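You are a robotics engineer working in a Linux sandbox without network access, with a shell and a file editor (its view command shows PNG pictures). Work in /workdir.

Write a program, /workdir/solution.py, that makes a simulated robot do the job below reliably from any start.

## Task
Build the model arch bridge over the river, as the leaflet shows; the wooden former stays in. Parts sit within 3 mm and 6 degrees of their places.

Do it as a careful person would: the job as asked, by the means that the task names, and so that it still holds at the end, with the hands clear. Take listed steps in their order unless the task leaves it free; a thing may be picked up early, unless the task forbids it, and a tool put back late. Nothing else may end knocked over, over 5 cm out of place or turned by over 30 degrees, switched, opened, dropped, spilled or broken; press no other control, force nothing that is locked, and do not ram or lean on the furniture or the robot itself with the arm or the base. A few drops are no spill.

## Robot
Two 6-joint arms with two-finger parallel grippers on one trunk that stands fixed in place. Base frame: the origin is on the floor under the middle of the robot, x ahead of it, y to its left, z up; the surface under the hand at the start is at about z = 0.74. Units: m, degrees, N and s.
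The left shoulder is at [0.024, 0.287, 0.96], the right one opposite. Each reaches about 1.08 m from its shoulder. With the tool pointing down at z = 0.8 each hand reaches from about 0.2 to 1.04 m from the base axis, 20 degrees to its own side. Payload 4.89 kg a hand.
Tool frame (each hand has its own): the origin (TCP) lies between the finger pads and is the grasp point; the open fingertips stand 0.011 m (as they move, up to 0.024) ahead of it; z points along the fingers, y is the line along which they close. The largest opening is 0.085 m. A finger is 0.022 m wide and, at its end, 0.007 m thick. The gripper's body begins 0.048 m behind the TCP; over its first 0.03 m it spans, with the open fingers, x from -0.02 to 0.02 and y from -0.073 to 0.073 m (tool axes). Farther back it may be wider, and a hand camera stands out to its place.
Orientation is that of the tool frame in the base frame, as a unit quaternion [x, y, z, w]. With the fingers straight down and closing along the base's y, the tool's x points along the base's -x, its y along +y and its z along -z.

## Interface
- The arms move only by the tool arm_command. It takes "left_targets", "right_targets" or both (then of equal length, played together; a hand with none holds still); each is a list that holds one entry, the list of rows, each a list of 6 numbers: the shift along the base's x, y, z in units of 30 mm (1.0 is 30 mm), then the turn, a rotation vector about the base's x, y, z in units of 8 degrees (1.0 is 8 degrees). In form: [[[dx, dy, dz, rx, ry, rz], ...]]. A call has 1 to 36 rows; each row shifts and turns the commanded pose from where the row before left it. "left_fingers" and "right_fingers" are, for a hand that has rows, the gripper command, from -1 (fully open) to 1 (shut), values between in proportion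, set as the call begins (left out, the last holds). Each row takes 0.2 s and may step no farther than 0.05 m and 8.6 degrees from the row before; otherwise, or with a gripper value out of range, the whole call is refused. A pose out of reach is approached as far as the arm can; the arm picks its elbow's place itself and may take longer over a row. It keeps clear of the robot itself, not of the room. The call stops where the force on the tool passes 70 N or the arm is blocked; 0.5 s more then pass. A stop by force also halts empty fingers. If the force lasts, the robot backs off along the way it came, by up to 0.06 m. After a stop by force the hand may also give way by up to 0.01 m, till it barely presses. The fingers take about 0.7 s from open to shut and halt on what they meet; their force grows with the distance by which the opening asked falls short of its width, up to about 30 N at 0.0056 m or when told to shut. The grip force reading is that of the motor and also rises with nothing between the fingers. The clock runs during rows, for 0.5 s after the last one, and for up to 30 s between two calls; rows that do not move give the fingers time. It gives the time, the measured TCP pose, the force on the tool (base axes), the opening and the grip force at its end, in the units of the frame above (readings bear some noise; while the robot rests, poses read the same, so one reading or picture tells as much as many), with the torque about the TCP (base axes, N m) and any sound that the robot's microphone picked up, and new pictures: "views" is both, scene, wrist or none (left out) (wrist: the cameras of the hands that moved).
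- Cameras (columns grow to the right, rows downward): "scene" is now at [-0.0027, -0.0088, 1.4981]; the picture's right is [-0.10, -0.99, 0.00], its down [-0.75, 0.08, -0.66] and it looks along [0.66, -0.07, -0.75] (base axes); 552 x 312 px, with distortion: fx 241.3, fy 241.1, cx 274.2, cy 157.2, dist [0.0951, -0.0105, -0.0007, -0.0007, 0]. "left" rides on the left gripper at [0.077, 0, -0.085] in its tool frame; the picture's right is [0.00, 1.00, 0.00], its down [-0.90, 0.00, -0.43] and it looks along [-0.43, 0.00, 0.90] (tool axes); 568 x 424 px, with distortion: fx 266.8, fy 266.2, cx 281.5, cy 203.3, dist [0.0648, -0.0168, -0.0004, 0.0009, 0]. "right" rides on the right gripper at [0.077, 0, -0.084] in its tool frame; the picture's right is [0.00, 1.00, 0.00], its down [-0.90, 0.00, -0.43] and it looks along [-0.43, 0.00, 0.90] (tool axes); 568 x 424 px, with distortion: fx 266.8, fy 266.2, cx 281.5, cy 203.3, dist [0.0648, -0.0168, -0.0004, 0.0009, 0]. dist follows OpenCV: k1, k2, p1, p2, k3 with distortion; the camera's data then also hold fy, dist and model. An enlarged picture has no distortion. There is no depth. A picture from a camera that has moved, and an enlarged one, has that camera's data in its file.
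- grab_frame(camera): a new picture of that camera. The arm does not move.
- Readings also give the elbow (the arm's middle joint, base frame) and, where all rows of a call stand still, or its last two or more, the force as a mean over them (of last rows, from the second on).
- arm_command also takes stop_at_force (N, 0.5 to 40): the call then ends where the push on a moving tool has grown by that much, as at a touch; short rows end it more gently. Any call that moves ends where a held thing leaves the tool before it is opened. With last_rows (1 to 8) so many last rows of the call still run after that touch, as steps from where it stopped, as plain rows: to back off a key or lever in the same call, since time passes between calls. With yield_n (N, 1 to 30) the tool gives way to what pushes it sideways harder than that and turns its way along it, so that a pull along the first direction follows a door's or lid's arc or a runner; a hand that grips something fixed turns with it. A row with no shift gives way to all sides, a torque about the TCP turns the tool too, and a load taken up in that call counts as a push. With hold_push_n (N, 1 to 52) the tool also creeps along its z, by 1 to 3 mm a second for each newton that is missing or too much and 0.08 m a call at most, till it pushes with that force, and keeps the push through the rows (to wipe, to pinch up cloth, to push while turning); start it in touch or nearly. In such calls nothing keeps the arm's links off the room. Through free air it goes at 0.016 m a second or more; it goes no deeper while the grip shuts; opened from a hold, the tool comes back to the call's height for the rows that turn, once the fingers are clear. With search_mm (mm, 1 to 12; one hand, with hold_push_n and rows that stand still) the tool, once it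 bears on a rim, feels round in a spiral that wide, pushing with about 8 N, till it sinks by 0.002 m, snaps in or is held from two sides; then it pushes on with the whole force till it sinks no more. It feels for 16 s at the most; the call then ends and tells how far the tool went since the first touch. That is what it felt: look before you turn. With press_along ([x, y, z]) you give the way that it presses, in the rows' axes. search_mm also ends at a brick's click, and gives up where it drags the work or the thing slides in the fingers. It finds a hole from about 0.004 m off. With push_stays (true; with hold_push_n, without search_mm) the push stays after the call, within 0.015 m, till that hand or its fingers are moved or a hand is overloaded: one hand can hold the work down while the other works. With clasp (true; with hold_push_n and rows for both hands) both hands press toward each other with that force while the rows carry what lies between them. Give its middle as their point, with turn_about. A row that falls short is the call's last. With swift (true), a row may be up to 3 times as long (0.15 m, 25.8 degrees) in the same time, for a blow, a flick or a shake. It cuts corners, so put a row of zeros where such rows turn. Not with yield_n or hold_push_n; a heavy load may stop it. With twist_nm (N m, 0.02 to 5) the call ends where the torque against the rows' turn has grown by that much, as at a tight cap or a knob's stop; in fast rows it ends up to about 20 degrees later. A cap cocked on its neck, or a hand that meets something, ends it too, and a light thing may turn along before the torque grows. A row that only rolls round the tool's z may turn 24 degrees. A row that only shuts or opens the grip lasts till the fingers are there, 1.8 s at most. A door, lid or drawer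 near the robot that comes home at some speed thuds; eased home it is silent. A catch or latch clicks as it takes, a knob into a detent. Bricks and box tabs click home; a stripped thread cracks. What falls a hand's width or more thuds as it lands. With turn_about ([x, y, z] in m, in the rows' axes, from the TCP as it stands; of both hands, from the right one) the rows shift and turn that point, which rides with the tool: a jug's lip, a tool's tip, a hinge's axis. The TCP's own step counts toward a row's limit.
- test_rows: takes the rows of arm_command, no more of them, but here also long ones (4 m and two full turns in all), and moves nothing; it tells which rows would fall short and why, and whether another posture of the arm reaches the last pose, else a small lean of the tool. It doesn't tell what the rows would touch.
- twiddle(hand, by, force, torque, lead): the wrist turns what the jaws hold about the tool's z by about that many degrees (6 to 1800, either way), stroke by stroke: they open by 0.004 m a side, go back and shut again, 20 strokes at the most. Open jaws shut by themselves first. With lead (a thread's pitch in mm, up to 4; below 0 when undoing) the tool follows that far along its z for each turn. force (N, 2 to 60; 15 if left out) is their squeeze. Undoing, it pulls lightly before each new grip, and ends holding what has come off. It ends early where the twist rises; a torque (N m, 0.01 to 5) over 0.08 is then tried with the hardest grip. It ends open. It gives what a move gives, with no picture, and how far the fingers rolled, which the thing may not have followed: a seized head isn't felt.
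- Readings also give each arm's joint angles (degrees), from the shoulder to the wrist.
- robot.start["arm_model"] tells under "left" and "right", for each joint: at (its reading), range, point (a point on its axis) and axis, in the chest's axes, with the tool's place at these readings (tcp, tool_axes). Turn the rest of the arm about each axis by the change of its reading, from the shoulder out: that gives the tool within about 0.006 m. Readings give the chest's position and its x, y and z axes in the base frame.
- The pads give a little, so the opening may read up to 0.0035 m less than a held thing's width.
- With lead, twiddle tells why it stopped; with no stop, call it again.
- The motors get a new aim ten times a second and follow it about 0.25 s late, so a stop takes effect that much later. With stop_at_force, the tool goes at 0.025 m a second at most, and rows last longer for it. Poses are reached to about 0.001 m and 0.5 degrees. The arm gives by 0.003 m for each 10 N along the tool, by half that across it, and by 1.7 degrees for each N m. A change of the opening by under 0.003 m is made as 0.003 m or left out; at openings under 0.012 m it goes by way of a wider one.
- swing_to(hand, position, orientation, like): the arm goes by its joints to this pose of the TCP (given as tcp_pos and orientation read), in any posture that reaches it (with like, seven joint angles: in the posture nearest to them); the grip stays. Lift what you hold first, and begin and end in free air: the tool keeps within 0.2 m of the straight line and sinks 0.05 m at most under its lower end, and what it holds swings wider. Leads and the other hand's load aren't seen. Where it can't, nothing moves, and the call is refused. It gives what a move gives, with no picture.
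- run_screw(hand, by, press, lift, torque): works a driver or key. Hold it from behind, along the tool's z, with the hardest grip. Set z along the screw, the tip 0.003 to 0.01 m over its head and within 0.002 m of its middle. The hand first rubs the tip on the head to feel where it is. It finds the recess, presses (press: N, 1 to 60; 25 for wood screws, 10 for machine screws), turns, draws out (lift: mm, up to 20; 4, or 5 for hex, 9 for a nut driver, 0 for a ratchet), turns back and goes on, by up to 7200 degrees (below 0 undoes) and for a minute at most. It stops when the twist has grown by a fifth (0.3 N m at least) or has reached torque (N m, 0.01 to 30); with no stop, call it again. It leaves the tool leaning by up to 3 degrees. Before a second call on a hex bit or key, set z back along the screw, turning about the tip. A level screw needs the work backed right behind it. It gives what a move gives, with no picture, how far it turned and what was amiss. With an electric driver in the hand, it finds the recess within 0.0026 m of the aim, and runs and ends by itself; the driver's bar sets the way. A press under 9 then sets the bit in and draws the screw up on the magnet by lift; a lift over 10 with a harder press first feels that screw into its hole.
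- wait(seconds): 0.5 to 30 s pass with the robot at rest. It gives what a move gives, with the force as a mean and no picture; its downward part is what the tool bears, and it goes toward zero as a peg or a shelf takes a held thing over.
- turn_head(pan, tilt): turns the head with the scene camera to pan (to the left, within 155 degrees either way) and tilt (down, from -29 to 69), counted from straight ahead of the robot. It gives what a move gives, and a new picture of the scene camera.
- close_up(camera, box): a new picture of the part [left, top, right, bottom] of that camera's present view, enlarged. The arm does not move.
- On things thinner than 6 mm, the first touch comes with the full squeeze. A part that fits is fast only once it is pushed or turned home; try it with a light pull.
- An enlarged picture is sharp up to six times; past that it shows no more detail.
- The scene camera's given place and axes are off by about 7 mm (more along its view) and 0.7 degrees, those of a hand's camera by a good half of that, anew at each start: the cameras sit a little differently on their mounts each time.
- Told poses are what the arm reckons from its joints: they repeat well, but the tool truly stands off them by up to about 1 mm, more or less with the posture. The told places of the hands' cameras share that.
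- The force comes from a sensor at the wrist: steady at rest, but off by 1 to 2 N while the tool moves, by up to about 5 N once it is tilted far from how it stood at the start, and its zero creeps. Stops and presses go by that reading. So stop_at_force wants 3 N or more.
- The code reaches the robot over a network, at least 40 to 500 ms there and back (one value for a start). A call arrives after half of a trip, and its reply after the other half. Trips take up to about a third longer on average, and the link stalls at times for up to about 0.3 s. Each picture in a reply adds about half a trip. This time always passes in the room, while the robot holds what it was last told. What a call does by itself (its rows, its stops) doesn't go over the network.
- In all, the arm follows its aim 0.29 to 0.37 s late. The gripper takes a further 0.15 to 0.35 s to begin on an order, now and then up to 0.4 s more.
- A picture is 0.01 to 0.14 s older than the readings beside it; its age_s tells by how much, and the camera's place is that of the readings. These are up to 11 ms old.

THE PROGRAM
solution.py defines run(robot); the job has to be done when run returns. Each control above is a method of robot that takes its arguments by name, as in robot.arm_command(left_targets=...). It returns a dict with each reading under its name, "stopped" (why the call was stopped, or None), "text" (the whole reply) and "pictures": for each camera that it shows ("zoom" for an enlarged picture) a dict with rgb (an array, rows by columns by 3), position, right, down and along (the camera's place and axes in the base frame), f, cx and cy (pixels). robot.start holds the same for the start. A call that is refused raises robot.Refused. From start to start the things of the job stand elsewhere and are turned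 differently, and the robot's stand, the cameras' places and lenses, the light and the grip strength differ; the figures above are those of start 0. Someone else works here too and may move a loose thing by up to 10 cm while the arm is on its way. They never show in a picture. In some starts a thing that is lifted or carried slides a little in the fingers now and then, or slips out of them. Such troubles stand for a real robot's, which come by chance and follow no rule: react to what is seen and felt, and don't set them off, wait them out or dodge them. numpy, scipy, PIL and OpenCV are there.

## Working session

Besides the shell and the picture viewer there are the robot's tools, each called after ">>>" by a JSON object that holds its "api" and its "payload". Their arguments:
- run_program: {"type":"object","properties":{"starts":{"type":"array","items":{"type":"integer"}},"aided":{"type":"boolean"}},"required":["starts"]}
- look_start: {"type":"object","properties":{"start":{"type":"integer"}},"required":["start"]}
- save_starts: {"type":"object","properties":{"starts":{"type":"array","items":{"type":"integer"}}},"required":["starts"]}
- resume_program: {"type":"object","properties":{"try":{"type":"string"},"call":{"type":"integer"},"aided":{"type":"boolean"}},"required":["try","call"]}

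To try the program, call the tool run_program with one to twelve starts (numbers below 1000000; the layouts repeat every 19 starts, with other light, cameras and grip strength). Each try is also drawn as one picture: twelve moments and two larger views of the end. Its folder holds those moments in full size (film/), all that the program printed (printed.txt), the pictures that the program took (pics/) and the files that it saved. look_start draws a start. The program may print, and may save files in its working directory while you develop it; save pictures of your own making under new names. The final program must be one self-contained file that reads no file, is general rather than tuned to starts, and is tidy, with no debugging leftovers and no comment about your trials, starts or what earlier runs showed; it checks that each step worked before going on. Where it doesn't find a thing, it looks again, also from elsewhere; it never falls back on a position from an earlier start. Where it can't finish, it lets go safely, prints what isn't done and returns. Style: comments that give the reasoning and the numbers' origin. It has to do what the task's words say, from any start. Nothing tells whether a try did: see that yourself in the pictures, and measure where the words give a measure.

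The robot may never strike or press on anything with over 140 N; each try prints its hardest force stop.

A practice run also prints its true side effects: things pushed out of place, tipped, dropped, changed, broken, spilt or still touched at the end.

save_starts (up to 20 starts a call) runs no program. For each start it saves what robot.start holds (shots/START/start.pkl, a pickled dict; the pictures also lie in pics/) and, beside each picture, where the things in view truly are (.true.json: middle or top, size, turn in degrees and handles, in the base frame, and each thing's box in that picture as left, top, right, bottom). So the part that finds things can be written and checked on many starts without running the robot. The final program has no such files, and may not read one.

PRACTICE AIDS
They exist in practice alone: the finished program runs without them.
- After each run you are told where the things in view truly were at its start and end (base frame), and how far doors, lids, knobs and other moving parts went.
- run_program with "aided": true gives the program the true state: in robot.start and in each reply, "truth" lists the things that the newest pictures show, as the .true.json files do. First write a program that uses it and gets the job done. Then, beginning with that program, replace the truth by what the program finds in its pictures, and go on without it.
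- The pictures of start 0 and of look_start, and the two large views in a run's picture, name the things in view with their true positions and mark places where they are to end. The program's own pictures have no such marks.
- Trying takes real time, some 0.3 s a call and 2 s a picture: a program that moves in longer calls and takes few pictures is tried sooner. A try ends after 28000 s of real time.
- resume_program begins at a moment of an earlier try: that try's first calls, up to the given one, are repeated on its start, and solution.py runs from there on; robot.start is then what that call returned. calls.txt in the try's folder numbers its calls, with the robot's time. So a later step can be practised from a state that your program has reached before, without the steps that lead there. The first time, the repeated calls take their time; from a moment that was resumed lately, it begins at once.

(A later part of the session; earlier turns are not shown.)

```bash
cd /workdir && cat src/p4_plan.py
```

```text
# ------------------------------------------------------------ the arm's room
# The links are those of robot.start["arm_model"]; side is 1 left and -1 right.

UPPER_ARM, FOREARM, WRIST_ASIDE, WRIST_LINK, TOOL_LENGTH = 425, 392, 134, 100, 242
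STRETCH = 813     # shoulder to wrist, 4 mm short of a straight elbow
SPIN_LIMIT = 168  # the last joint stops at 175 degrees
LENS = pose((76.8, 0, -84.5), np.array([(0, 1, 0), (-0.9026, 0, -0.4305), (-0.4305, 0, 0.9026)]).T)


class Posture:
    """Where the wrist's links lie when the tool has a pose, with the elbow up."""

    def __init__(self, side, tool):
        shoulder = np.array([60, 420 * side, 960.0])
        pointing = tool[:3, 2]
        self.outer = tool[:3, 3] - TOOL_LENGTH * pointing
        x, y, _ = self.outer - shoulder
        heading = np.arctan2(y, x) + side * np.arcsin(min(1, WRIST_ASIDE / np.hypot(x, y)))
        self.hinge = np.array([-np.sin(heading), np.cos(heading), 0])
        self.link = unit(np.cross(pointing, self.hinge))
        self.inner = self.outer - WRIST_LINK * self.link
        line = self.inner + WRIST_ASIDE * side * self.hinge - shoulder
        self.stretch = norm(line)
        self.spin = np.degrees(np.arctan2(tool[:3, 1] @ self.link, -tool[:3, 0] @ self.link))
        # Nearer than 300 mm the arm folds onto itself; along the hinge the wrist is singular.
        self.possible = (300 < self.stretch < STRETCH and abs(self.spin) < SPIN_LIMIT
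                         and abs(pointing @ self.hinge) < 0.93)
        out = (self.stretch ** 2 + UPPER_ARM ** 2 - FOREARM ** 2) / (2 * self.stretch)
        elbow = (shoulder + out * unit(line)
                 + np.sqrt(max(UPPER_ARM ** 2 - out ** 2, 0)) * np.cross(unit(line), self.hinge))
        self.bones = np.array([(self.outer + 90 * pointing, self.outer - 15 * pointing),
                               (self.outer, self.inner - 15 * self.link),
                               (self.inner, shoulder + line), (shoulder + line, elbow)])

    def room(self, points):
        """How far the points stay from the wrist and the forearm, which are 100 mm thick."""
        start, length = self.bones[:, 0], self.bones[:, 1] - self.bones[:, 0]
        floor = self.bones[..., 2].min() - 50
        offsets = points[points[:, 2] > floor - 30, None] - start
        along = ((offsets * length).sum(-1) / (length ** 2).sum(-1)).clip(0, 1)
        return min(norm(offsets - along[..., None] * length, axis=-1).min(initial=1e3) - 50, floor - TABLE)


def between(side, start, end, step=30.0, angle=7.0):
    """Poses from start to end, turning the way round that the last joint allows."""
    spin = Posture(side, start).spin, Posture(side, end).spin
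    lean = np.degrees(norm(end[:3, 2] - start[:3, 2]))
    swing = angle_between(Posture(side, start).link, Posture(side, end).link)
    turned = norm(difference(start, end)[3:])
    if turned > 20:
        turned = min(abs(spin[1] - spin[0]) + swing + lean, 360)
    count = int(np.ceil(max(norm(end[:3, 3] - start[:3, 3]) / step, turned / angle, 1e-6)))
    poses = []
    for share in np.arange(1, count + 1) / count:
        tool = pose(start[:3, 3] + share * (end[:3, 3] - start[:3, 3]))
        if turned <= 20:
            tool[:3, :3] = turn(share * difference(start, end)[3:])[:3, :3] @ start[:3, :3]
        else:
            tool[:3, 2] = unit(start[:3, 2] + share * (end[:3, 2] - start[:3, 2]))
            tool[:3, 0] = -Posture(side, tool).link
            tool[:3, 1] = np.cross(tool[:3, 2], tool[:3, 0])
            tool = tool @ turn(Z * (spin[0] + share * (spin[1] - spin[0])))
        poses.append(tool)
    return poses


def fingertip(opening):
    """How far the fingertips stand ahead of the TCP; they swing forward as they shut."""
    return np.interp(opening, (20, 30, 43, 55, 70, 85), (24, 23.6, 22.4, 20.3, 16.5, 11))


class Gripper:
    """The hand's solids in the tool's frame, taken from pictures of it."""

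    def __init__(self, opening):
        inner, tip = opening / 2, fingertip(opening)
        finger = [np.vstack([block((-11, 11), (inner, inner + 7.5), [tip]),
                             block((-11, 11), (inner, inner + 14), (tip - 8, tip - 38))]),
                  np.vstack([block((-14, 14), (inner, inner + 16), [tip - 36]),
                             block((-19.5, 19.5), (inner + 1, inner + 32), (tip - 46, tip - 58)),
                             block((-19.5, 19.5), (5, 71), [-88])])]
        body = [block((-20, 20), (-30, 30), (-92, -55)), block((-38, 38), (-43, 43), (-160, -88)),
                block((-15, 15), (-73, 73), (-104, -88)), block((-60, -35), (-16, 16), (-135, -88))]
        camera = [block((35, 70), (-6, 6), (-122, -98)), block((64, 102), (-14, 14), (-116, -80))]
        self.parts = finger + [solid * (1, -1, 1) for solid in finger] + body + camera
        self.solids, self.corners = [faces_of(solid) for solid in self.parts], np.vstack(self.parts)
        self.in_view = self.solids[:5]
        self.faces = np.vstack(self.solids).astype(np.float32)
        self.firsts = np.cumsum([0] + [len(faces) for faces in self.solids[:-1]])

    def shape(self):
        return Shape("hand", self.parts, lambda point, normal: None)

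    def room(self, tool, points):
        local = ((points - tool[:3, 3]) @ tool[:3, :3]).astype(np.float32)
        local = local[((local > (-90, -105, -190)) & (local < (132, 105, 55))).all(1)]
        heights = self.faces[:, :3] @ local.T + self.faces[:, 3:]
        return np.maximum.reduceat(heights, self.firsts).min(initial=30)

    def lowest(self, tool):
        return (self.corners @ tool[2, :3]).min() + tool[2, 3]


@functools.lru_cache(None)
def _gripper(opening):
    return Gripper(opening)


def gripper(opening):
    return _gripper(round(opening))


def cloud_of(things, near=None):
    """The things' surface points, if need be only those within the arm's sweep of a point."""
    points = np.vstack([thing.cloud for thing in things] + [np.empty((0, 3))])
    if near is not None:
        points = points[(norm(points - near, axis=1) < 190) | (points[:, 2] > TABLE + 60)]
    return points


def room_at(side, tool, opening, points):
    """The least distance of hand and arm from the points, or -1 where the arm can't get."""
    posture = Posture(side, tool)
    return min(gripper(opening).room(tool, points), posture.room(points)) if posture.possible else -1


# ------------------------------------------------------------------ grasps

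HOVER = 22  # over its seat a part is then 12 mm clear of the longest peg and the deepest hole
TILTS = (-54, -45, -34, -24, -17, -12, -8, -4, 0, 4, 8, 12, 17, 24, 34, 45, 54)


@dataclass(eq=False)
class Grasp:
    tool: np.ndarray  # where the fingers shut; None for a thing that is held already
    grip: np.ndarray  # the thing's pose in the tool's frame, once the pads have squared it
    width: float
    cost: float = 0.0


@dataclass(order=True)
class Move:
    """One carry. The fingers come in at `opening` and leave at `release`."""
    cost: float
    side: int = field(compare=False)
    thing: Thing = field(compare=False)
    grasp: Grasp = field(compare=False)
    opening: float = field(compare=False)
    goal: np.ndarray = field(compare=False)
    put: np.ndarray = field(compare=False)
    release: float = field(compare=False)


def alike(shape, place):
    """The poses in which a shape looks as it does at `place`."""
    count = shape.alike or 24
    return [place @ turn(Z * 360 * k / count) for k in range(count)]


def lean_cost(tool):
    """A tilted tool costs, and so does a camera that sees the table at a slant."""
    tilt, slant = (angle_between(-tool[..., 2, :3], axis) for axis in (Z, LENS[:3, 2]))
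    return np.where(tilt < 61, (tilt / 20) ** 2 + ((slant - 40).clip(0) / 10) ** 2, np.inf)


def raised(tool, height):
    """The tool drawn upward along the faces of its pads."""
    return shift(*height * unit(Z - tool[2, 1] * tool[:3, 1])) @ tool


def cover(thing, tool, width):
    """The share of the last 22 mm of the worse pad that would bear on the thing."""
    pad = block(np.linspace(-9, 9, 5), [width / 2 - 2.5], fingertip(width) - np.linspace(1, 21, 9))
    local = inv(thing.pose) @ tool
    return min(np.mean(outside(thing.shape.solids, apply(local, pad * (1, side, 1))) < 0) for side in (1, -1))


def grasps(thing, table):
    """The ways to pinch a thing as it lies."""
    shape, found = thing.shape, []
    for place in [thing.pose] if shape.alike else alike(shape, thing.pose)[:12]:
        for rank, (axis, width, points) in enumerate(shape.grips):
            closing = place[:3, :3] @ axis
            if abs(closing[2]) > (0.6 if shape.alike else 0.14):
                continue
            # The pads right a thin thing that they meet askew by up to 3 mm.
            rolls = [roll for roll in (0, 8, -8, 16, -16) if width * abs(np.radians(roll)) < 3.2]
            for way, tilt, point in itertools.product((closing, -closing), TILTS, points):
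                pointing = turn(way * tilt)[:3, :3] @ unit(closing * closing[2] - Z)
                # The pads reach 11 mm past the point, or as far as leaves 2.5 mm to the table.
                spot = pose(apply(place, point), np.c_[np.cross(way, pointing), way, pointing])
                for roll, short in itertools.product(rolls, (0, 3, 7)):
                    back = shift(z=11 - fingertip(width))
                    square, tool = spot @ back, spot @ turn(X * roll) @ back
                    lift = shift(z=max(0, table + 2.5 - gripper(width).lowest(tool)))
                    square, tool = (lift @ each @ shift(z=-short) for each in (square, tool))
                    share = cover(thing, square, width)
                    if share > 0.15:
                        cost = (10 * rank + 1.5 * ((points.index(point) + 1) // 2) + abs(roll) + short ** 2 / 7
                                + 10 * max(0, 0.4 - share) + lean_cost(tool))
                        found.append(Grasp(tool, inv(square) @ thing.pose, width, float(cost)))
    return found


def finger_room(side, tool, width, points, lift):
    """(cost, opening) for going down to a tool pose or up from it; None if it's too tight."""
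    if not Posture(side, raised(tool, lift)).possible or room_at(side, tool, width, points) < 1.2:
        return None
    options = []
    for extra, cost in ((14, 0), (9, 1.5), (6, 4)):
        room = min(room_at(side, raised(tool, height), width + extra, points) for height in (0, 14, 30, lift))
        if room > 1.5:
            options.append((cost + 2.5 * max(0, 7 - room), width + extra))
        if room > 7:
            break
    stretched = max(0, Posture(side, tool).stretch - 780) / 5
    return (min(options)[0] + stretched, min(options)[1]) if options else None


def lift_over(thing, grasp):
    """How far over a grasp the fingers stand 12 mm clear of the thing's top."""
    return max(30, thing.corners[:, 2].max() + 12 - gripper(grasp.width).lowest(grasp.tool))


def pick_room(thing, others):
    """A function that gives finger_room for a side and a grasp of the thing."""
    points, own = cloud_of(others, thing.middle), thing.cloud

    @functools.lru_cache(None)
    def room(side, grasp):
        if grasp.tool is None:
            return 0, grasp.width
        if Posture(side, grasp.tool).possible and gripper(grasp.width + 9).room(grasp.tool, own) > 2:
            return finger_room(side, grasp.tool, grasp.width, points, lift_over(thing, grasp))
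        return None

    return room


def moves(thing, options, goals, others, table, sides):
    """The carries that take a thing to a goal by one of the grasps, the cheapest first.

    goals are (cost, pose) and sides are (cost, side).
    """
    places = [(cost, goal, place) for cost, goal in goals for place in alike(thing.shape, goal)]
    if not places or not options:
        return
    puts = np.array([place for *_, place in places]) @ inv([grasp.grip for grasp in options])[:, None]
    costs = (lean_cost(puts) + np.where(abs(puts[..., 2, 1]) < 0.3, 0, np.inf)
             + np.add.outer([grasp.cost for grasp in options], [cost for cost, *_ in places]))
    costs = costs[..., None] + [cost for cost, _ in sides]
    order = np.argsort(costs, axis=None)[:np.isfinite(costs).sum()]
    room_to_pick, ready = pick_room(thing, others), []
    clouds = functools.lru_cache(None)(lambda *point: cloud_of(others, point))

    @functools.lru_cache(None)
    def room_to_put(side, width, point, put):
        put = np.reshape(put, (4, 4))
        room = gripper(width).lowest(put) > table + 2 and finger_room(side, put, width, clouds(*point), HOVER + 25)
        # The hand's camera should see the seat.
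        return room and (room[0] + 6 * screened(point + 12 * Z[None], (put @ LENS)[:3, 3] + HOVER * Z, others)[0], room[1])

    for which, where, hand in zip(*np.unravel_index(order, costs.shape)):
        cost, grasp, put = costs[which, where, hand], options[which], puts[which, where]
        goal, side = places[where][1], sides[hand][1]
        while ready and ready[0].cost <= cost:
            yield heapq.heappop(ready)
        pick = room_to_pick(side, grasp)
        leave = pick and room_to_put(side, grasp.width, tuple(goal[:3, 3]), tuple(put.round(3).flat))
        if leave:
            heapq.heappush(ready, Move(cost + pick[0] + leave[0], side, thing, grasp, pick[1], goal, put, leave[1]))
    yield from sorted(ready)


@functools.lru_cache(None)
def turns_needed(shape):
    """For each rest, how many carries it takes one hand to stand the shape up.

    A carry turns it about the line between the pads, by 104 degrees at the most.
    """
    downs = [-rest[2, :3] for rest in rests(shape)]
    turns = [0] + [np.inf] * (len(downs) - 1)
    for _, (i, one), (j, other) in itertools.product(range(4), enumerate(downs), enumerate(downs)):
        if angle_between(one, other) < 104 and any(
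                abs(axis @ one) < 0.6 and abs(axis @ other) < 0.25 for axis, *_ in shape.grips):
            turns[i] = min(turns[i], turns[j] + 1)
    return turns


def landing(thing, rest):
    """How to set a thing down for a rest. What is over 90 degrees is left to its weight."""
    now, then = thing.pose[2, :3], rest[2, :3]
    short = np.clip(angle_between(now, then) - 90, 0, 14) if thing.shape.alike else 0
    place = rest @ turn(short * unit(np.cross(now, then)))
    return shift(z=-apply(place, thing.shape.corners)[:, 2].min()) @ place


def handovers(thing, others, table, meeting):
    """The ways for one hand to pick a thing up and pass it to the other, the cheapest first.

    Gives (side, grasp, opening, the thing's pose as they meet, the other hand's grasp).
    """
    takes = [grasp for grasp in grasps(Thing(thing.shape, shift(z=table)), table) if grasp.cost < 8]
    room_to_pick, points = pick_room(thing, others), cloud_of(others)
    pairs = [(give, take) for give in grasps(thing, table) for take in takes
             if 75 < angle_between(give.grip[2, :3], take.grip[2, :3]) < 125]
    for give, take in sorted(pairs, key=lambda pair: pair[0].cost + pair[1].cost):
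        for side in (1, -1) if thing.middle[1] > 0 else (-1, 1):
            pick = room_to_pick(side, give)
            if not pick or gripper(take.width + 20).room(
                    inv(take.grip), apply(inv(give.grip), gripper(give.width + 20).shape.cloud)) < 20:
                continue
            # Each hand comes down from its own side.
            one, other = give.grip[2, :3], take.grip[2, :3]
            across, up = side * unit(other - one), -unit(one + other)
            place = pose(rotation=np.array([np.cross(across, up), across, up]))
            corners = apply(place, thing.shape.corners)
            place = shift(*meeting - np.r_[corners.mean(0)[:2], corners[:, 2].min()]) @ place
            for height in (60, 90, 130):
                there = shift(z=height) @ place
                if all(room_at(hand, there @ inv(grasp.grip) @ shift(z=-back), grasp.width + 20, points) > 20
                       and gripper(grasp.width + 20).lowest(there @ inv(grasp.grip)) > table + 20
                       for hand, grasp in ((side, give), (-side, take)) for back in (0, 80)) and not any(
                           overlap(Thing(thing.shape, shift(z=-25) @ there), other) for other in others):
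                    yield side, give, pick[1], there, take
                    break


def drags(thing, others, table):
    """The ways to slide a thing under the shut fingertips to where it can be picked up.

    Gives (cost, side, the tool as it touches, the slide).
    """
    tops = apply(thing.pose, thing.shape.spots[thing.shape.normals @ thing.pose[2, :3] > 0.95])
    if not len(tops):
        return
    touch, points, tools = tops[norm((tops - thing.middle)[:, :2], axis=1).argmin()], cloud_of(others), []
    for tilt, heading in itertools.product((0, 15, 30, -15, -30), range(0, 360, 30)):
        tool = turn(Z * heading) @ turn(Y * (180 + tilt))
        tips = apply(tool, gripper(0).corners)
        tools.append(shift(*touch - tips[tips[:, 2] < tips[:, 2].min() + 0.1].mean(0)) @ tool)
    beside, outline = KDTree(points[points[:, 2] < touch[2] + 5, :2]), thing.cloud[::3, :2]
    gap = min(beside.query(outline)[0].min(), 8)
    for heading in range(0, 360, 30):
        for length in (10, 20, 30, 45, 60, 80, 100):
            slide = turn(Z * heading)[:3, 0] * length
            if beside.query(outline + slide[:2])[0].min() < gap - 1:
                break
            moved = Thing(thing.shape, shift(*slide) @ thing.pose)
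            room = pick_room(moved, others)
            picks = [grasp.cost + room(side, grasp)[0] for grasp in grasps(moved, table) for side in (1, -1)
                     if grasp.cost < 12 and room(side, grasp)]
            usable = ((side, tool) for tool in tools for side in (1, -1) if all(
                room_at(side, shift(*offset) @ tool, 0, points) > 6 for offset in (30 * Z, 0 * Z, slide / 2, slide)))
            choice = picks and next(usable, None)
            if choice:
                yield min(picks) + length / 30, *choice, slide


# -------------------------------------------------------------------- ways

def way_between(side, start, end, opening, things, table, held=None, rise=(0, 0), floor=0):
    """The lowest free way as a list of tool poses, or None.

    It goes straight up by rise[0] at least, then across, no lower than `floor`
    where the arm reaches that high, and straight down by rise[1] at least.
    `held` is a thing with its pose in the tool's frame.
    """
    points = cloud_of(things)
    hand = gripper(opening)

    def free(tool, margin):
        lowest = min(hand.lowest(tool), (apply(tool, held.corners)[:, 2].min() if held else np.inf))
        near = points[points[:, 2] > lowest - margin]
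        if lowest < table + margin or room_at(side, tool, opening, near) < margin:
            return False
        if held:
            local = apply(inv(tool @ held.pose), near)
            local = local[norm(local - held.shape.middle, axis=1) < held.shape.radius + margin]
            return outside(held.shape.solids, local).min(initial=margin) >= margin
        return True

    def lifted(tool, least, level):
        height = max(least, level - tool[2, 3])
        while height > least + 5 and not Posture(side, shift(z=height) @ tool).possible:
            height -= 5
        return shift(z=height) @ tool

    lowest = max(floor, min(start[2, 3] + rise[0], end[2, 3] + rise[1]))
    middle = (start[:3, 3] + end[:3, 3]) / 2
    detours = [None] + [middle + offset for offset in block((-200, -100, 0, 100), (-200, -100, 0, 100, 200), [0])]
    options = [(height + (0 if detour is None else 50 + norm(detour - middle) / 2 + 20 * halt), height, number, halt)
               for height in range(0, 201, 20) for number, detour in enumerate(detours)
               for halt in (False, True)[:1 + bool(number)]]
    for margin in (15, 8, 4):
        for _, height, number, halt in sorted(options):
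            first, last = lifted(start, rise[0], lowest + height), lifted(end, rise[1], lowest + height)
            corners = [first, last]
            if number:
                # The hand turns at the detour's corner, or half on either side of it.
                spot = np.r_[detours[number][:2], lowest + height]
                halfway = between(side, first, last)
                turns = (first, last) if halt else (halfway[len(halfway) // 2],)
                corners[1:1] = [pose(spot, tool[:3, :3]) for tool in turns]
            if all(free(tool, margin) for tool in corners) and all(
                    free(tool, margin) for a, b in zip(corners, corners[1:])
                    for tool in between(side, a, b, 20, 10)[::-1]):
                return corners + [end]
    return None
```

```bash
cd /workdir && cat src/p5_robot.py src/z_dev.py && cat build.sh lg.sh ov.py
```

```text
# --------------------------------------------------------------- the robot

class Trouble(Exception):
    """A step didn't work. The message says what was seen or felt, `site` where things may have moved."""

    def __init__(self, message, site=None):
        super().__init__(message)
        self.site = site


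def camera_pose(picture):
    axes = Rotation.from_matrix(np.c_[picture["right"], picture["down"], picture["along"]])
    return pose(1000 * np.asarray(picture["position"]), axes.as_matrix())


class Camera:
    """Takes enlarged pictures, which are sharper than plain ones and free of distortion."""

    def __init__(self, robot, name):
        self.robot, self.name, self.plain = robot, name, robot.start["pictures"][name]
        self.mount = np.eye(4)  # from the told pose to the true one
        self.grey = None

    def told(self, picture=None):
        return camera_pose(self.plain)

    def look(self, points, detail=0.0, screens=()):
        """A view of the points, from as many pictures as `detail` pixels per mm take."""
        local = apply(inv(self.told() @ self.mount), points)
        flat = (local[:, :2] / local[:, 2:].clip(20)).clip(-1.3, 1.3)
        squared = (flat ** 2).sum(1, keepdims=True)
        k1, k2 = self.plain["dist"][:2]
        pixels = flat * (1 + k1 * squared + k2 * squared ** 2) * self.plain["f"] + (self.plain["cx"], self.plain["cy"])
        size = np.array(self.plain["rgb"].shape[1::-1])
        low, high = np.clip([pixels.min(0), pixels.max(0)], 0, size - 1)
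        counts = np.ceil((high - low) / size * detail * local[:, 2].mean() / self.plain["f"]).clip(1)
        half = np.maximum((high - low) / counts / 2 + 3, size / 12)  # six times is the most that helps
        views = []
        for tile in np.ndindex(*counts.astype(int)):
            middle = low + (np.add(tile, 0.5)) * (high - low) / counts
            box = np.clip([middle - half, middle + half], 0, size - 1).round().astype(int)
            picture = self.robot.close_up(camera=self.name, box=box.ravel().tolist())["pictures"]["zoom"]
            views.append(View(picture["rgb"], self.told(picture) @ self.mount, picture["f"],
                              (picture["cx"], picture["cy"]), screens))
        return stitched(views)


class Head(Camera):
    def face(self, pan, tilt):
        self.plain = self.robot.turn_head(pan=pan, tilt=tilt)["pictures"]["scene"]


class Hand(Camera):
    """One arm with its gripper and its camera."""

    def __init__(self, robot, name, side):
        super().__init__(robot, name)
        self.side, self.reply = side, robot.start
        self.offset = np.zeros(3)  # of the true tool from the told one
        self.aim = self.tool  # rows add up on the commanded pose, so it is tracked here
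        self.held = None      # a thing, with its pose in the tool's frame
        self.width = 0.0      # the opening at which the fingers shut on it
        self.home = pose((400, 580 * side, 1080), np.diag([-1.0, 1, -1]))  # out of the head's view

    @property
    def tool(self):
        return pose(1000 * np.array(self.reply[self.name + "_tcp_pos"]) + self.offset,
                    Rotation.from_quat(self.reply[self.name + "_orientation"]).as_matrix())

    @property
    def opening(self):
        return 1000 * self.reply[self.name + "_opening"]

    @property
    def force(self):
        return np.array(self.reply[self.name + "_wrist_force"])

    @property
    def parked(self):
        return norm(self.tool[:3, 3] - self.home[:3, 3]) < 20

    @property
    def load(self):
        """The held thing, with its pose in the room."""
        return Thing(self.held.shape, self.tool @ self.held.pose)

    @property
    def screen(self):
        return gripper(self.opening).in_view, self.tool

    def told(self, picture=None):
        # A picture's axes are told more finely than the tool's, but its place fits the TCP worse.
        lens = self.tool @ LENS
        return pose(lens[:3, 3], camera_pose(picture)[:3, :3]) if picture else lens

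    def look(self, points, detail=0.0):
        return super().look(points, detail, [self.screen])

    def play(self, poses, **options):
        """Pass through the poses, one each 0.2 s. Returns why the arm stopped early, or None."""
        for first in range(0, len(poses), 36):
            rows = []
            for target in poses[first:first + 36]:
                rows.append((difference(self.aim, target) / (30, 30, 30, 8, 8, 8)).tolist())
                self.aim = target
            self.reply = self.robot.arm_command(**{self.name + "_targets": [rows]}, **options)
            stopped = self.reply["stopped"]
            if stopped:
                note("stopped", self.name, stopped[:70], self.force, self.tool[:3, 3], self.opening)  #dev
                self.aim = self.tool
            if self.held and (self.opening < self.width - 4 or "left the tool" in (stopped or "")):
                lost, self.held = self.load, None
                raise Trouble(f"the {lost.shape.name} is no longer in the fingers", lost.middle)
            if stopped:
                return stopped
        return None

    def move(self, *corners, **options):
        """Go through free air along straight lines, easing round the corners."""
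        poses, start = [], self.aim
        for corner in corners:
            line = between(self.side, start, corner, 15, 3.5)
            poses += line[:1] + line[2:-1:2] + line[-1:] * 2
            start = corner
        stopped = self.play(poses, **options)
        miss = difference(start, self.tool)
        if stopped or norm(miss[:3]) > 3 or norm(miss[3:]) > 2:
            self.aim = self.tool
            raise Trouble(stopped or f"the {self.name} arm fell short by {miss.round(1)}", self.tool[:3, 3])
        # Half of what is left counts as a lasting offset of the commanded pose.
        self.aim = shift(*miss[:3] / 2) @ pose(start[:3, 3], turn(miss[3:] / 2)[:3, :3] @ start[:3, :3])

    def feel(self, target, step, force):
        """Go straight to a pose in short rows, up to a push of `force` N."""
        return self.play(between(self.side, self.aim, target, step, 1), stop_at_force=force)

    def fingers(self, opening):
        """The option that asks for an opening; the command runs from 85.2 mm down to 0."""
        return {self.name + "_fingers": float(np.clip(1 - opening / 42.6, -1, 1))}

    def open_to(self, opening):
        self.held = None
        self.play([self.aim] * 4, **self.fingers(opening))

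    def grip(self, shape, grasp, tool):
        """Shut on a thing for which the hand should be at `tool`. False if the width is wrong."""
        self.open_to(0)
        note("shut", self.opening, grasp.width, self.force, difference(tool, self.tool))  #dev
        if abs(self.opening - grasp.width) < 4:
            # The pads centre the thing between them; along them it keeps the arm's miss.
            miss = (inv(self.tool) @ tool)[:3, 3] * (1, 0, 1)
            self.held, self.width = Thing(shape, shift(*miss) @ grasp.grip), self.opening
        return self.held is not None

    def viewpoint(self, target, distance, sight, heading):
        """The tool pose whose camera sees a target along `sight`, with the fingers toward `heading`."""
        ahead = turn(Z * heading)[:3, 0]
        right = unit(np.cross(sight, ahead)) * -1
        # 6 degrees above the picture's middle, the target stays clear of the fingers.
        camera = pose(target - distance * sight, np.c_[right, np.cross(sight, right), sight]) @ turn(X * -6)
        return camera @ inv(LENS)


import time as _time, pickle as _pickle, os as _os
_N={'k':0,'t':_time.time(),'truth':{}}
np.set_printoptions(precision=2,suppress=True,linewidth=200)
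_run=run
def run(robot):
    _N['robot']=robot
    class Spy:
        def __getattr__(s,n):
            a=getattr(robot,n)
            if not callable(a) or isinstance(a,type): return a
            def f(**k):
                r=a(**k);_N['calls']=_N.get('calls',0)+1;_N['clock']=r.get('clock',_N.get('clock'))
                if r.get('truth'): _N['truth']=r['truth'];_pickle.dump((_N['calls'],_N['k'],r['truth']),open('truth.pkl','ab'))
                return r
            return f
    try: _run(Spy())
    except Exception:
        import traceback;note('CRASH',traceback.format_exc());print('CRASH',traceback.format_exc()[-300:])
def note(tag,*a):
    out=[]
    if a and isinstance(a[0],View):
        v,things=a[:2];a=a[2:];_N['k']+=1;out.append(f"#{_N['k']}")
        _pickle.dump(dict(rgb=v.rgb.clip(0,255).astype(np.uint8),camera=v.camera,f=v.f,centre=v.centre,screens=v.screens,things=[(t.shape.name,t.pose) for t in things]),open(f"n{_N['k']:03d}_{tag}.pkl",'wb'))
        if tag in('base','missing') or tag=='survey' and v.rgb.shape[1]>600: out+=[f'{t.shape.name[:9]} {t.score:.2f} {t.middle.round()};' for t in things]
    for x in a: out.append(f'{x:.2f}' if isinstance(x,(float,np.floating)) else str(x))
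    print(f"[{_N.get('calls',0)} {_N.get('clock') or 0:.0f}s {_time.time()-_N['t']:.0f}r]",tag,*out,flush=True,file=open('log.txt','a'))
#!/bin/bash
# build.sh [final]
cd /workdir
if [ "$1" = final ]; then cat src/p*.py | grep -v '#dev$' > solution.py; else cat src/p*.py src/z_dev.py > solution.py; fi
python3 -m py_compile solution.py && wc -l solution.py
#!/bin/bash
# lg.sh run : the noteworthy lines of each start's log
for d in /workdir/runs/$1*; do echo "== $(basename $d)"; python3 - $d <<'P'
import sys,re
L=open(sys.argv[1]+'/log.txt').read().split('\n')
num=lambda s:[float(x) for x in re.findall(r'-?\d+\.?\d*',s)]
for l in L:
    w=l.split('] ',1)[-1];t=w.split(' ')[0];show=t in('TROUBLE','CRASH','missing','handover','drag','press','dragged','taking','end','stopped','INJECT','askew') or (l and not l.startswith('['))
    if t=='mounts': show=num(w)[19]<.9
    if t=='over':
        n=num(w);show=max(map(abs,n[1:4]))>2.5 or max(map(abs,n[4:7]))>3 or n[-2]<.8
    if t=='confirm': n=num(w);show=n[1]<.5 or n[2]<.65 or max(map(abs,n[3:5]))>2.5
    if t=='placed': n=num(w);show=n[1]<.75 or max(map(abs,n[2:5]))>2 or max(map(abs,n[5:7]))>3
    if t=='seat': n=num(w);show=abs(n[2])>1.5 or n[8]<2
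    if t=='recheck': n=num(w);show=n[0]<.5 and n[1]>.3
    if t=='move':
        n=num(w);show=n[3]>0 or n[4]>14 or n[7]<742
    if show: print(re.sub(r' +',' ',l)[:int(__import__('os').environ.get('W',170))])
P
done
# ov.py run out cols scale n...   overlays of noted views
from dv import *
import sys
SH={s.name:s for s in list(KIT)+[BASE,STAND,RACK,LEAFLET]}
def load(run,n):
    f=glob.glob(f'/workdir/runs/{run}*/n{int(n):03d}_*.pkl')[0];d=pickle.load(open(f,'rb'))
    return View(d['rgb'],d['camera'],d['f'],d['centre'],d['screens']),[Thing(SH[a],b) for a,b in d['things']],os.path.basename(f)[:-4]
if __name__=='__main__':
    ims=[];lab=[]
    for n in sys.argv[5:]:
        r,n=n.split(':') if ':' in n else (sys.argv[1],n)
        v,T,l=load(r,n);v.rgb=255*(v.rgb/255)**.8;ims.append(draw(v,T,1) if T else v.rgb.astype(np.uint8));lab.append(l)
    show(ims,sys.argv[2],int(sys.argv[3]),float(sys.argv[4]),lab)
```

```bash
cd /workdir && sed -n 1,290p src/p6_job.py
```

```text
# ------------------------------------------------------------ the workplace

def box_round(things, margin):
    corners = np.vstack([thing.corners for thing in things])
    return (corners[:, None] + margin * np.vstack([np.eye(3), -np.eye(3)])).reshape(-1, 3)


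class Workplace:
    """What stands where, and how the robot gets about and finds that out."""

    def __init__(self, robot):
        self.head = Head(robot, "scene")
        self.hands = {1: Hand(robot, "left", 1), -1: Hand(robot, "right", -1)}
        self.base = None
        self.fixtures, self.loose, self.built = [], [], []

    @property
    def table(self):
        return self.base.pose[2, 3] if self.base else TABLE

    def things(self, but=None):
        return [thing for thing in self.fixtures + self.loose + self.built if thing is not but]

    def missing(self):
        counts = {shape: number - sum(thing.shape is shape for thing in self.loose + self.built)
                  for shape, number in KIT.items()}
        return {shape: number for shape, number in counts.items() if number > 0}

    def travel(self, hand, target, opening=None, rise=(0, 0)):
        """Take a hand to a pose. The other one is parked first, unless it holds something."""
        other, things = self.hands[-hand.side], self.things()
        if other.held:
            things += [other.load, Thing(gripper(other.opening).shape, other.tool)]
        elif target is not hand.home:
            self.park(other)
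        # An empty hand keeps over the trees, in case one stands elsewhere by now.
        way = way_between(hand.side, hand.aim, target, max(hand.opening, opening or 0), things, self.table,
                          hand.held, rise, floor=0 if hand.held else self.table + 145)
        if way is None:
            raise Trouble(f"no free way for the {hand.name} hand")
        hand.move(*way, **({} if opening is None else hand.fingers(opening)))

    def park(self, *hands):
        for hand in hands or self.hands.values():
            if not hand.parked:
                self.travel(hand, hand.home)

    def view_from(self, hand, target, distance, heading, leans, aside=0.0):
        """Bring a hand's camera over a target, at the first lean that the arm can reach."""
        outward, points = unit((target - (60, 420 * hand.side, 0)) * (1, 1, 0)), cloud_of(self.things())
        for lean, swing in itertools.product(leans, (0, 20, -20, 40, -40)):
            sight = unit(outward * np.tan(np.radians(lean)) + Y * aside - Z)
            tool = hand.viewpoint(target, distance, sight, heading + swing)
            if room_at(hand.side, tool, 85, points) > 25 and gripper(85).lowest(tool) > self.table + 125:
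                self.travel(hand, tool, 85)
                return True
        return False

    def find_base(self):
        self.park()
        for pan, tilt in ((0, 46), (25, 46), (-25, 46), (0, 60)):
            self.head.face(pan, tilt)
            frame = turn(Z * pan) @ shift(z=TABLE)
            places = grid(frame, (450, 1000), (-350, 350))
            view = self.head.look(places, 0.45)
            self.head.grey = grey_in(view, grid(frame, (600, 900), (-250, 250)))
            found = search([Finder(view, self.head.grey, places.mean(0))], {BASE: 1}, places, [])
            note("base", view, found)  #dev
            if found:
                self.base, = self.fixtures = found
                return
        raise Trouble("the base is nowhere in view")

    def calibrate(self):
        """Find each hand camera's mount and the base's pose from views all round the base."""
        # Until the leaflet has been found, the hands assume that it stands right behind the mat.
        self.fixtures.append(Thing(LEAFLET, self.base.pose @ shift(y=-170)))
        places, shots = grid(self.base.pose, (-40, 40), (-40, 40)), []
        for hand in self.hands.values():
            for heading, distance, leans in ((-90, 250, (0, 15, 30)), (0, 270, (45, 35)), (90, 250, (0, 15, 30)),
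                                             (180, 270, (0, 15, 30)), (0, 420, (10, 20, 30))):
                if self.view_from(hand, self.base.middle, distance, heading * hand.side, leans):
                    view = hand.look(box_round([self.base], 35))
                    hand.grey = grey_in(view, grid(self.base.pose, (-170, 170), (-120, 100)))
                    guesses = Finder(view, hand.grey, self.base.middle).candidates(BASE, np.eye(4), places, 3)
                    seen = max((fitted(view, guess, [], (6, 6, 6, 1, 1, 3), reaches=(8, 5, 3, 2, 1))
                                for guess in guesses), key=lambda thing: thing.score)
                    note("calibrate", view, [seen], seen.score)  #dev
                    if seen.score > 0.6:
                        shots.append((hand, view, view.camera, seen.middle))
            if sum(shot[0] is hand for shot in shots) < 3:
                raise Trouble(f"the {hand.name} hand doesn't see the base from enough sides")
        start = shift(*(np.mean([shot[3] for shot in shots], axis=0) - self.base.middle) * (1, 1, 0)) @ self.base.pose

        def arrange(values):
            base = Thing(BASE, start @ shift(*values[12:15]) @ turn(Z * values[15]))
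            mounts = {1: nudge(values[:6]), -1: nudge(values[6:12])}
            return [(view, shift(*hand.side * values[16:]) @ told @ mounts[hand.side], base)
                    for hand, view, told, _ in shots]

        # Two mounts, the base, and half of what the arms differ by. The spreads
        # of mounts and arms are the robot's own figures.
        values, support = fit(arrange, [3, 3, 5, 0.5, 0.5, 0.5] * 2 + [5, 5, 1, 1] + [0.5] * 3,
                              reaches=(8, 6, 4, 2.5, 1.5, 1, 0.7))
        note("mounts", values, support, arrange(values)[0][2].middle, difference(np.eye(4), arrange(values)[0][2].pose)[5])  #dev
        if support < 0.6:
            raise Trouble("the hands' views of the base don't agree")
        for hand, mount in ((self.hands[1], values[:6]), (self.hands[-1], values[6:12])):
            hand.mount, hand.offset = nudge(mount), hand.side * values[16:]
            hand.aim = shift(*hand.offset) @ hand.aim
        seen, self.base.pose = self.base.pose, arrange(values)[0][2].pose
        self.head.mount = inv(self.head.told()) @ self.base.pose @ inv(seen) @ self.head.told()

    def hand_finder(self, side, about, heading=0, aside=0.0, size=250):
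        """A list with a finder for a hand's picture of the table round a point, empty if out of reach."""
        hand, about = self.hands[side], np.r_[about[:2], self.table]
        if not self.view_from(hand, about, 180 + size, heading, (0, 10, 20, 30, 40), aside):
            return []
        view = hand.look(grid(pose(about), (-size, size), (-size, size), size), 280 / size)
        return [Finder(view, hand.grey, about)]

    def head_finder(self, points, detail):
        """A list with a finder for the head's picture of the points, corrected on the base."""
        self.park()
        view = self.head.look(np.vstack([points, box_round([self.base], 20)]), detail)
        camera = view.camera
        values, _ = fit(lambda values: [(view, camera @ nudge(values), self.base)],
                        [4, 4, 6, 0.4, 0.4, 0.4], self.built)
        self.head.mount = self.head.mount @ nudge(values)
        return [Finder(view, self.head.grey, self.base.middle)]

    def whole_finder(self):
        return self.head_finder(apply(self.base.pose, block((-520, 380), (-270, 340), (0, 110))), 0.8)

    def survey(self):
        """Find the fixtures and the parts, which all stand upright at first."""
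        frame = self.base.pose
        finders = [finder for side in (-1, 1) for finder in self.hand_finder(side, apply(frame, (170 * side, 20, 0)))]
        finders += self.whole_finder()
        self.fixtures = [self.base]
        self.fixtures += search(finders[-1:], {LEAFLET: 1}, grid(frame, (-200, 200), (-280, -120)), self.fixtures)
        self.fixtures += search(finders[-1:], {RACK: 1, STAND: 1}, grid(frame, (-520, 380), (-150, 150)), self.fixtures)
        self.loose = search(finders, KIT, grid(frame, *WORKPLACE), self.fixtures)
        for finder in finders:  #dev
            note("survey", finder.view, self.things())  #dev

    def find_missing(self, finders, places):
        if self.missing() and finders:
            found = search(finders, self.missing(), places, self.things(), fallen=True)
            note("missing", finders[0].view, found, [rest_of(thing) for thing in found])  #dev
            self.loose += found

    def search_all_over(self):
        """Look for missing parts with the head, then with the hands: behind, beside and before the base."""
        frame = self.base.pose
        whole = self.whole_finder()
        self.find_missing(whole, grid(frame, *WORKPLACE))
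        for (x, y, heading), side in itertools.product(((100, -120, -90), (260, 0, 90), (130, 220, 0)), (1, -1)):
            if self.missing():
                about = apply(frame, (x * side, y, 0))
                self.find_missing(self.hand_finder(side, about, heading * side) + whole,
                                  grid(pose(about), (-220, 220), (-220, 220)))

    def take_stock(self, site):
        """Check the parts round a place where something may have moved, and look for missing ones."""
        site = np.r_[site[:2], self.table]
        side, square = 1 if site[1] > 0 else -1, grid(pose(site), (-200, 200), (-200, 200))
        # Two views from either side see past the bridge and give depth.
        finders = self.hand_finder(side, site, 0, -0.35 * side, 200) + self.hand_finder(-side, site, 0, 0.35 * side, 200)
        finders += self.head_finder(np.vstack([square, square + 110 * Z]), 1.1)
        for finder in finders:  #dev
            note("stock", finder.view, self.things())  #dev
        self.find_missing(finders, square)
        known = len(self.things())
        for thing in self.loose + self.built:
            others = self.things(thing)
            copies = refitted(finders, thing, others)
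            score, seen = verdict(finders, copies, others)
            note("recheck", thing.shape.name, thing in self.built, score, seen, [round(apart(thing, copy), 1) for copy in copies])  #dev
            if seen > 0.7 and score < 0.3:
                (self.loose if thing in self.loose else self.built).remove(thing)
        if len(self.things()) < known:
            self.find_missing(finders, square)
        if self.missing():
            self.search_all_over()


# ----------------------------------------------------------------- the job

class Builder(Workplace):
    def __init__(self, robot):
        super().__init__(robot)
        self.steps = []    # (shape, seats in the room)
        self.setbacks = 0  # troubles since the last part was seated
        self.random = np.random.default_rng(0)

    def open_steps(self):
        """The steps that aren't done, each with its empty seats."""
        steps = [(shape, [seat for seat in seats if not any(thing.pose is seat for thing in self.built)])
                 for shape, seats in self.steps]
        return [step for step in steps if step[1]]

    # -- choosing a carry

    def options(self, thing):
        """A thing's grasps and the hands for it. After setbacks, chance brings other choices up."""
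        found, scatter = grasps(thing, self.table), 3 * np.clip(self.setbacks - 1, 0, 4)
        for grasp in found:
            grasp.cost += self.random.uniform(0, scatter)
        return found, [(1.5 * hand.parked + self.random.uniform(0, scatter), side)
                       for side, hand in self.hands.items()]

    def first(self, offers, others, accept=lambda move: True):
        """The first of the offered moves that has a free way, trying each side and goal once."""
        tried = set()
        for move in itertools.islice(offers, 300):
            if (move.side, id(move.goal)) in tried or len(tried) > 8:
                continue
            tried.add((move.side, id(move.goal)))
            start = self.hands[move.side].aim if move.grasp.tool is None else move.grasp.tool
            if way_between(move.side, start, shift(z=HOVER) @ move.put, move.grasp.width,
                           [thing for thing in others if thing is not move.thing], self.table,
                           Thing(move.thing.shape, move.grasp.grip), (25, 3)) and accept(move):
                return move
        return None

    def to_seat(self, things, seats, others, options=None):
        goals, offers = [(0, seat) for seat in seats], []
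        for thing in things:
            found, sides = options or self.options(thing)
            offers.append(moves(thing, found, goals, [other for other in others if other is not thing], self.table, sides))
        return self.first(heapq.merge(*offers), others)

    def free_spots(self, thing, others):
        """(cost, point) for the roomiest spots on the table before the base."""
        places = grid(self.base.pose, (-260, 260), (40, 280), 20)
        places = places[(places[:, 0] > 430) & (norm((places - thing.middle)[:, :2], axis=1) > 40)]
        room = KDTree(cloud_of(others)[:, :2]).query(places[:, :2])[0]
        costs = (thing.shape.radius + 90 - room).clip(0) / 6 + norm(places - thing.middle, axis=1) / 100
        spots = []
        for k in np.argsort(costs):
            if len(spots) < 5 and all(norm(places[k] - spot) > 70 for _, spot in spots):
                spots.append((costs[k], places[k]))
        return spots

    def to_table(self, thing, most_turns, others, options=None, accept=lambda move: True):
        """A carry to a free spot that leaves the thing as near to upright as can be."""
        shape, near = thing.shape, KDTree(cloud_of(others)[:, :2])
        found, sides = options or self.options(thing)
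        for turns in sorted(set(turns_needed(shape))):
            if turns > most_turns:
                break
            goals = []
            for rest in itertools.compress(rests(shape), np.equal(turns_needed(shape), turns)):
                yaws = range(0, 360, 30) if turns or shape.alike else [0]
                for (cost, spot), yaw in itertools.product(self.free_spots(thing, others), yaws):
                    goal = Thing(shape, pose(spot) @ turn(Z * yaw) @ landing(thing, rest))
                    if (near.query(goal.cloud[::10, :2])[0].min() > 20
                            and abs(apply(inv(self.base.pose), goal.corners)[:, 0]).max() < 300):
                        goals.append((cost, goal.pose))
            move = self.first(moves(thing, found, goals, others, self.table, sides), others, accept)
            if move:
                return move
        return None

    def onward(self, thing, seats, others):
        """An action that seats a thing or brings it nearer to upright, or None."""
        turns = turns_needed(thing.shape)[rest_of(thing)]
        move = self.to_seat([thing], seats, others)
        if np.isinf(turns) and not move:
            for _, spot in self.free_spots(thing, others):
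                for plan in handovers(thing, others, self.table, spot):
                    return functools.partial(self.hand_over, thing, *plan)
            return None
        move = move or self.to_table(thing, turns - 1, others)
        return move and functools.partial(self.carry, move)

    def aside(self, thing, accept=lambda move: True):
        """An action that takes a thing to a free spot, or None."""
        move = self.to_table(thing, np.inf, self.things(thing), accept=accept)
        return move and functools.partial(self.carry, move)

    def choices(self, shape, seats):
        """What could be done next for a step, the best first; None for what turns out not to work."""
        parts = [thing for thing in self.loose if thing.shape is shape]
        # Whatever has fallen on the model comes off first, the topmost before the rest.
        for thing in sorted(self.loose, key=lambda thing: -thing.middle[2]):
            if (outside(BASE.solids, apply(inv(self.base.pose), thing.cloud) * (1, 1, 0) + 6 * Z) < -3).any():
```

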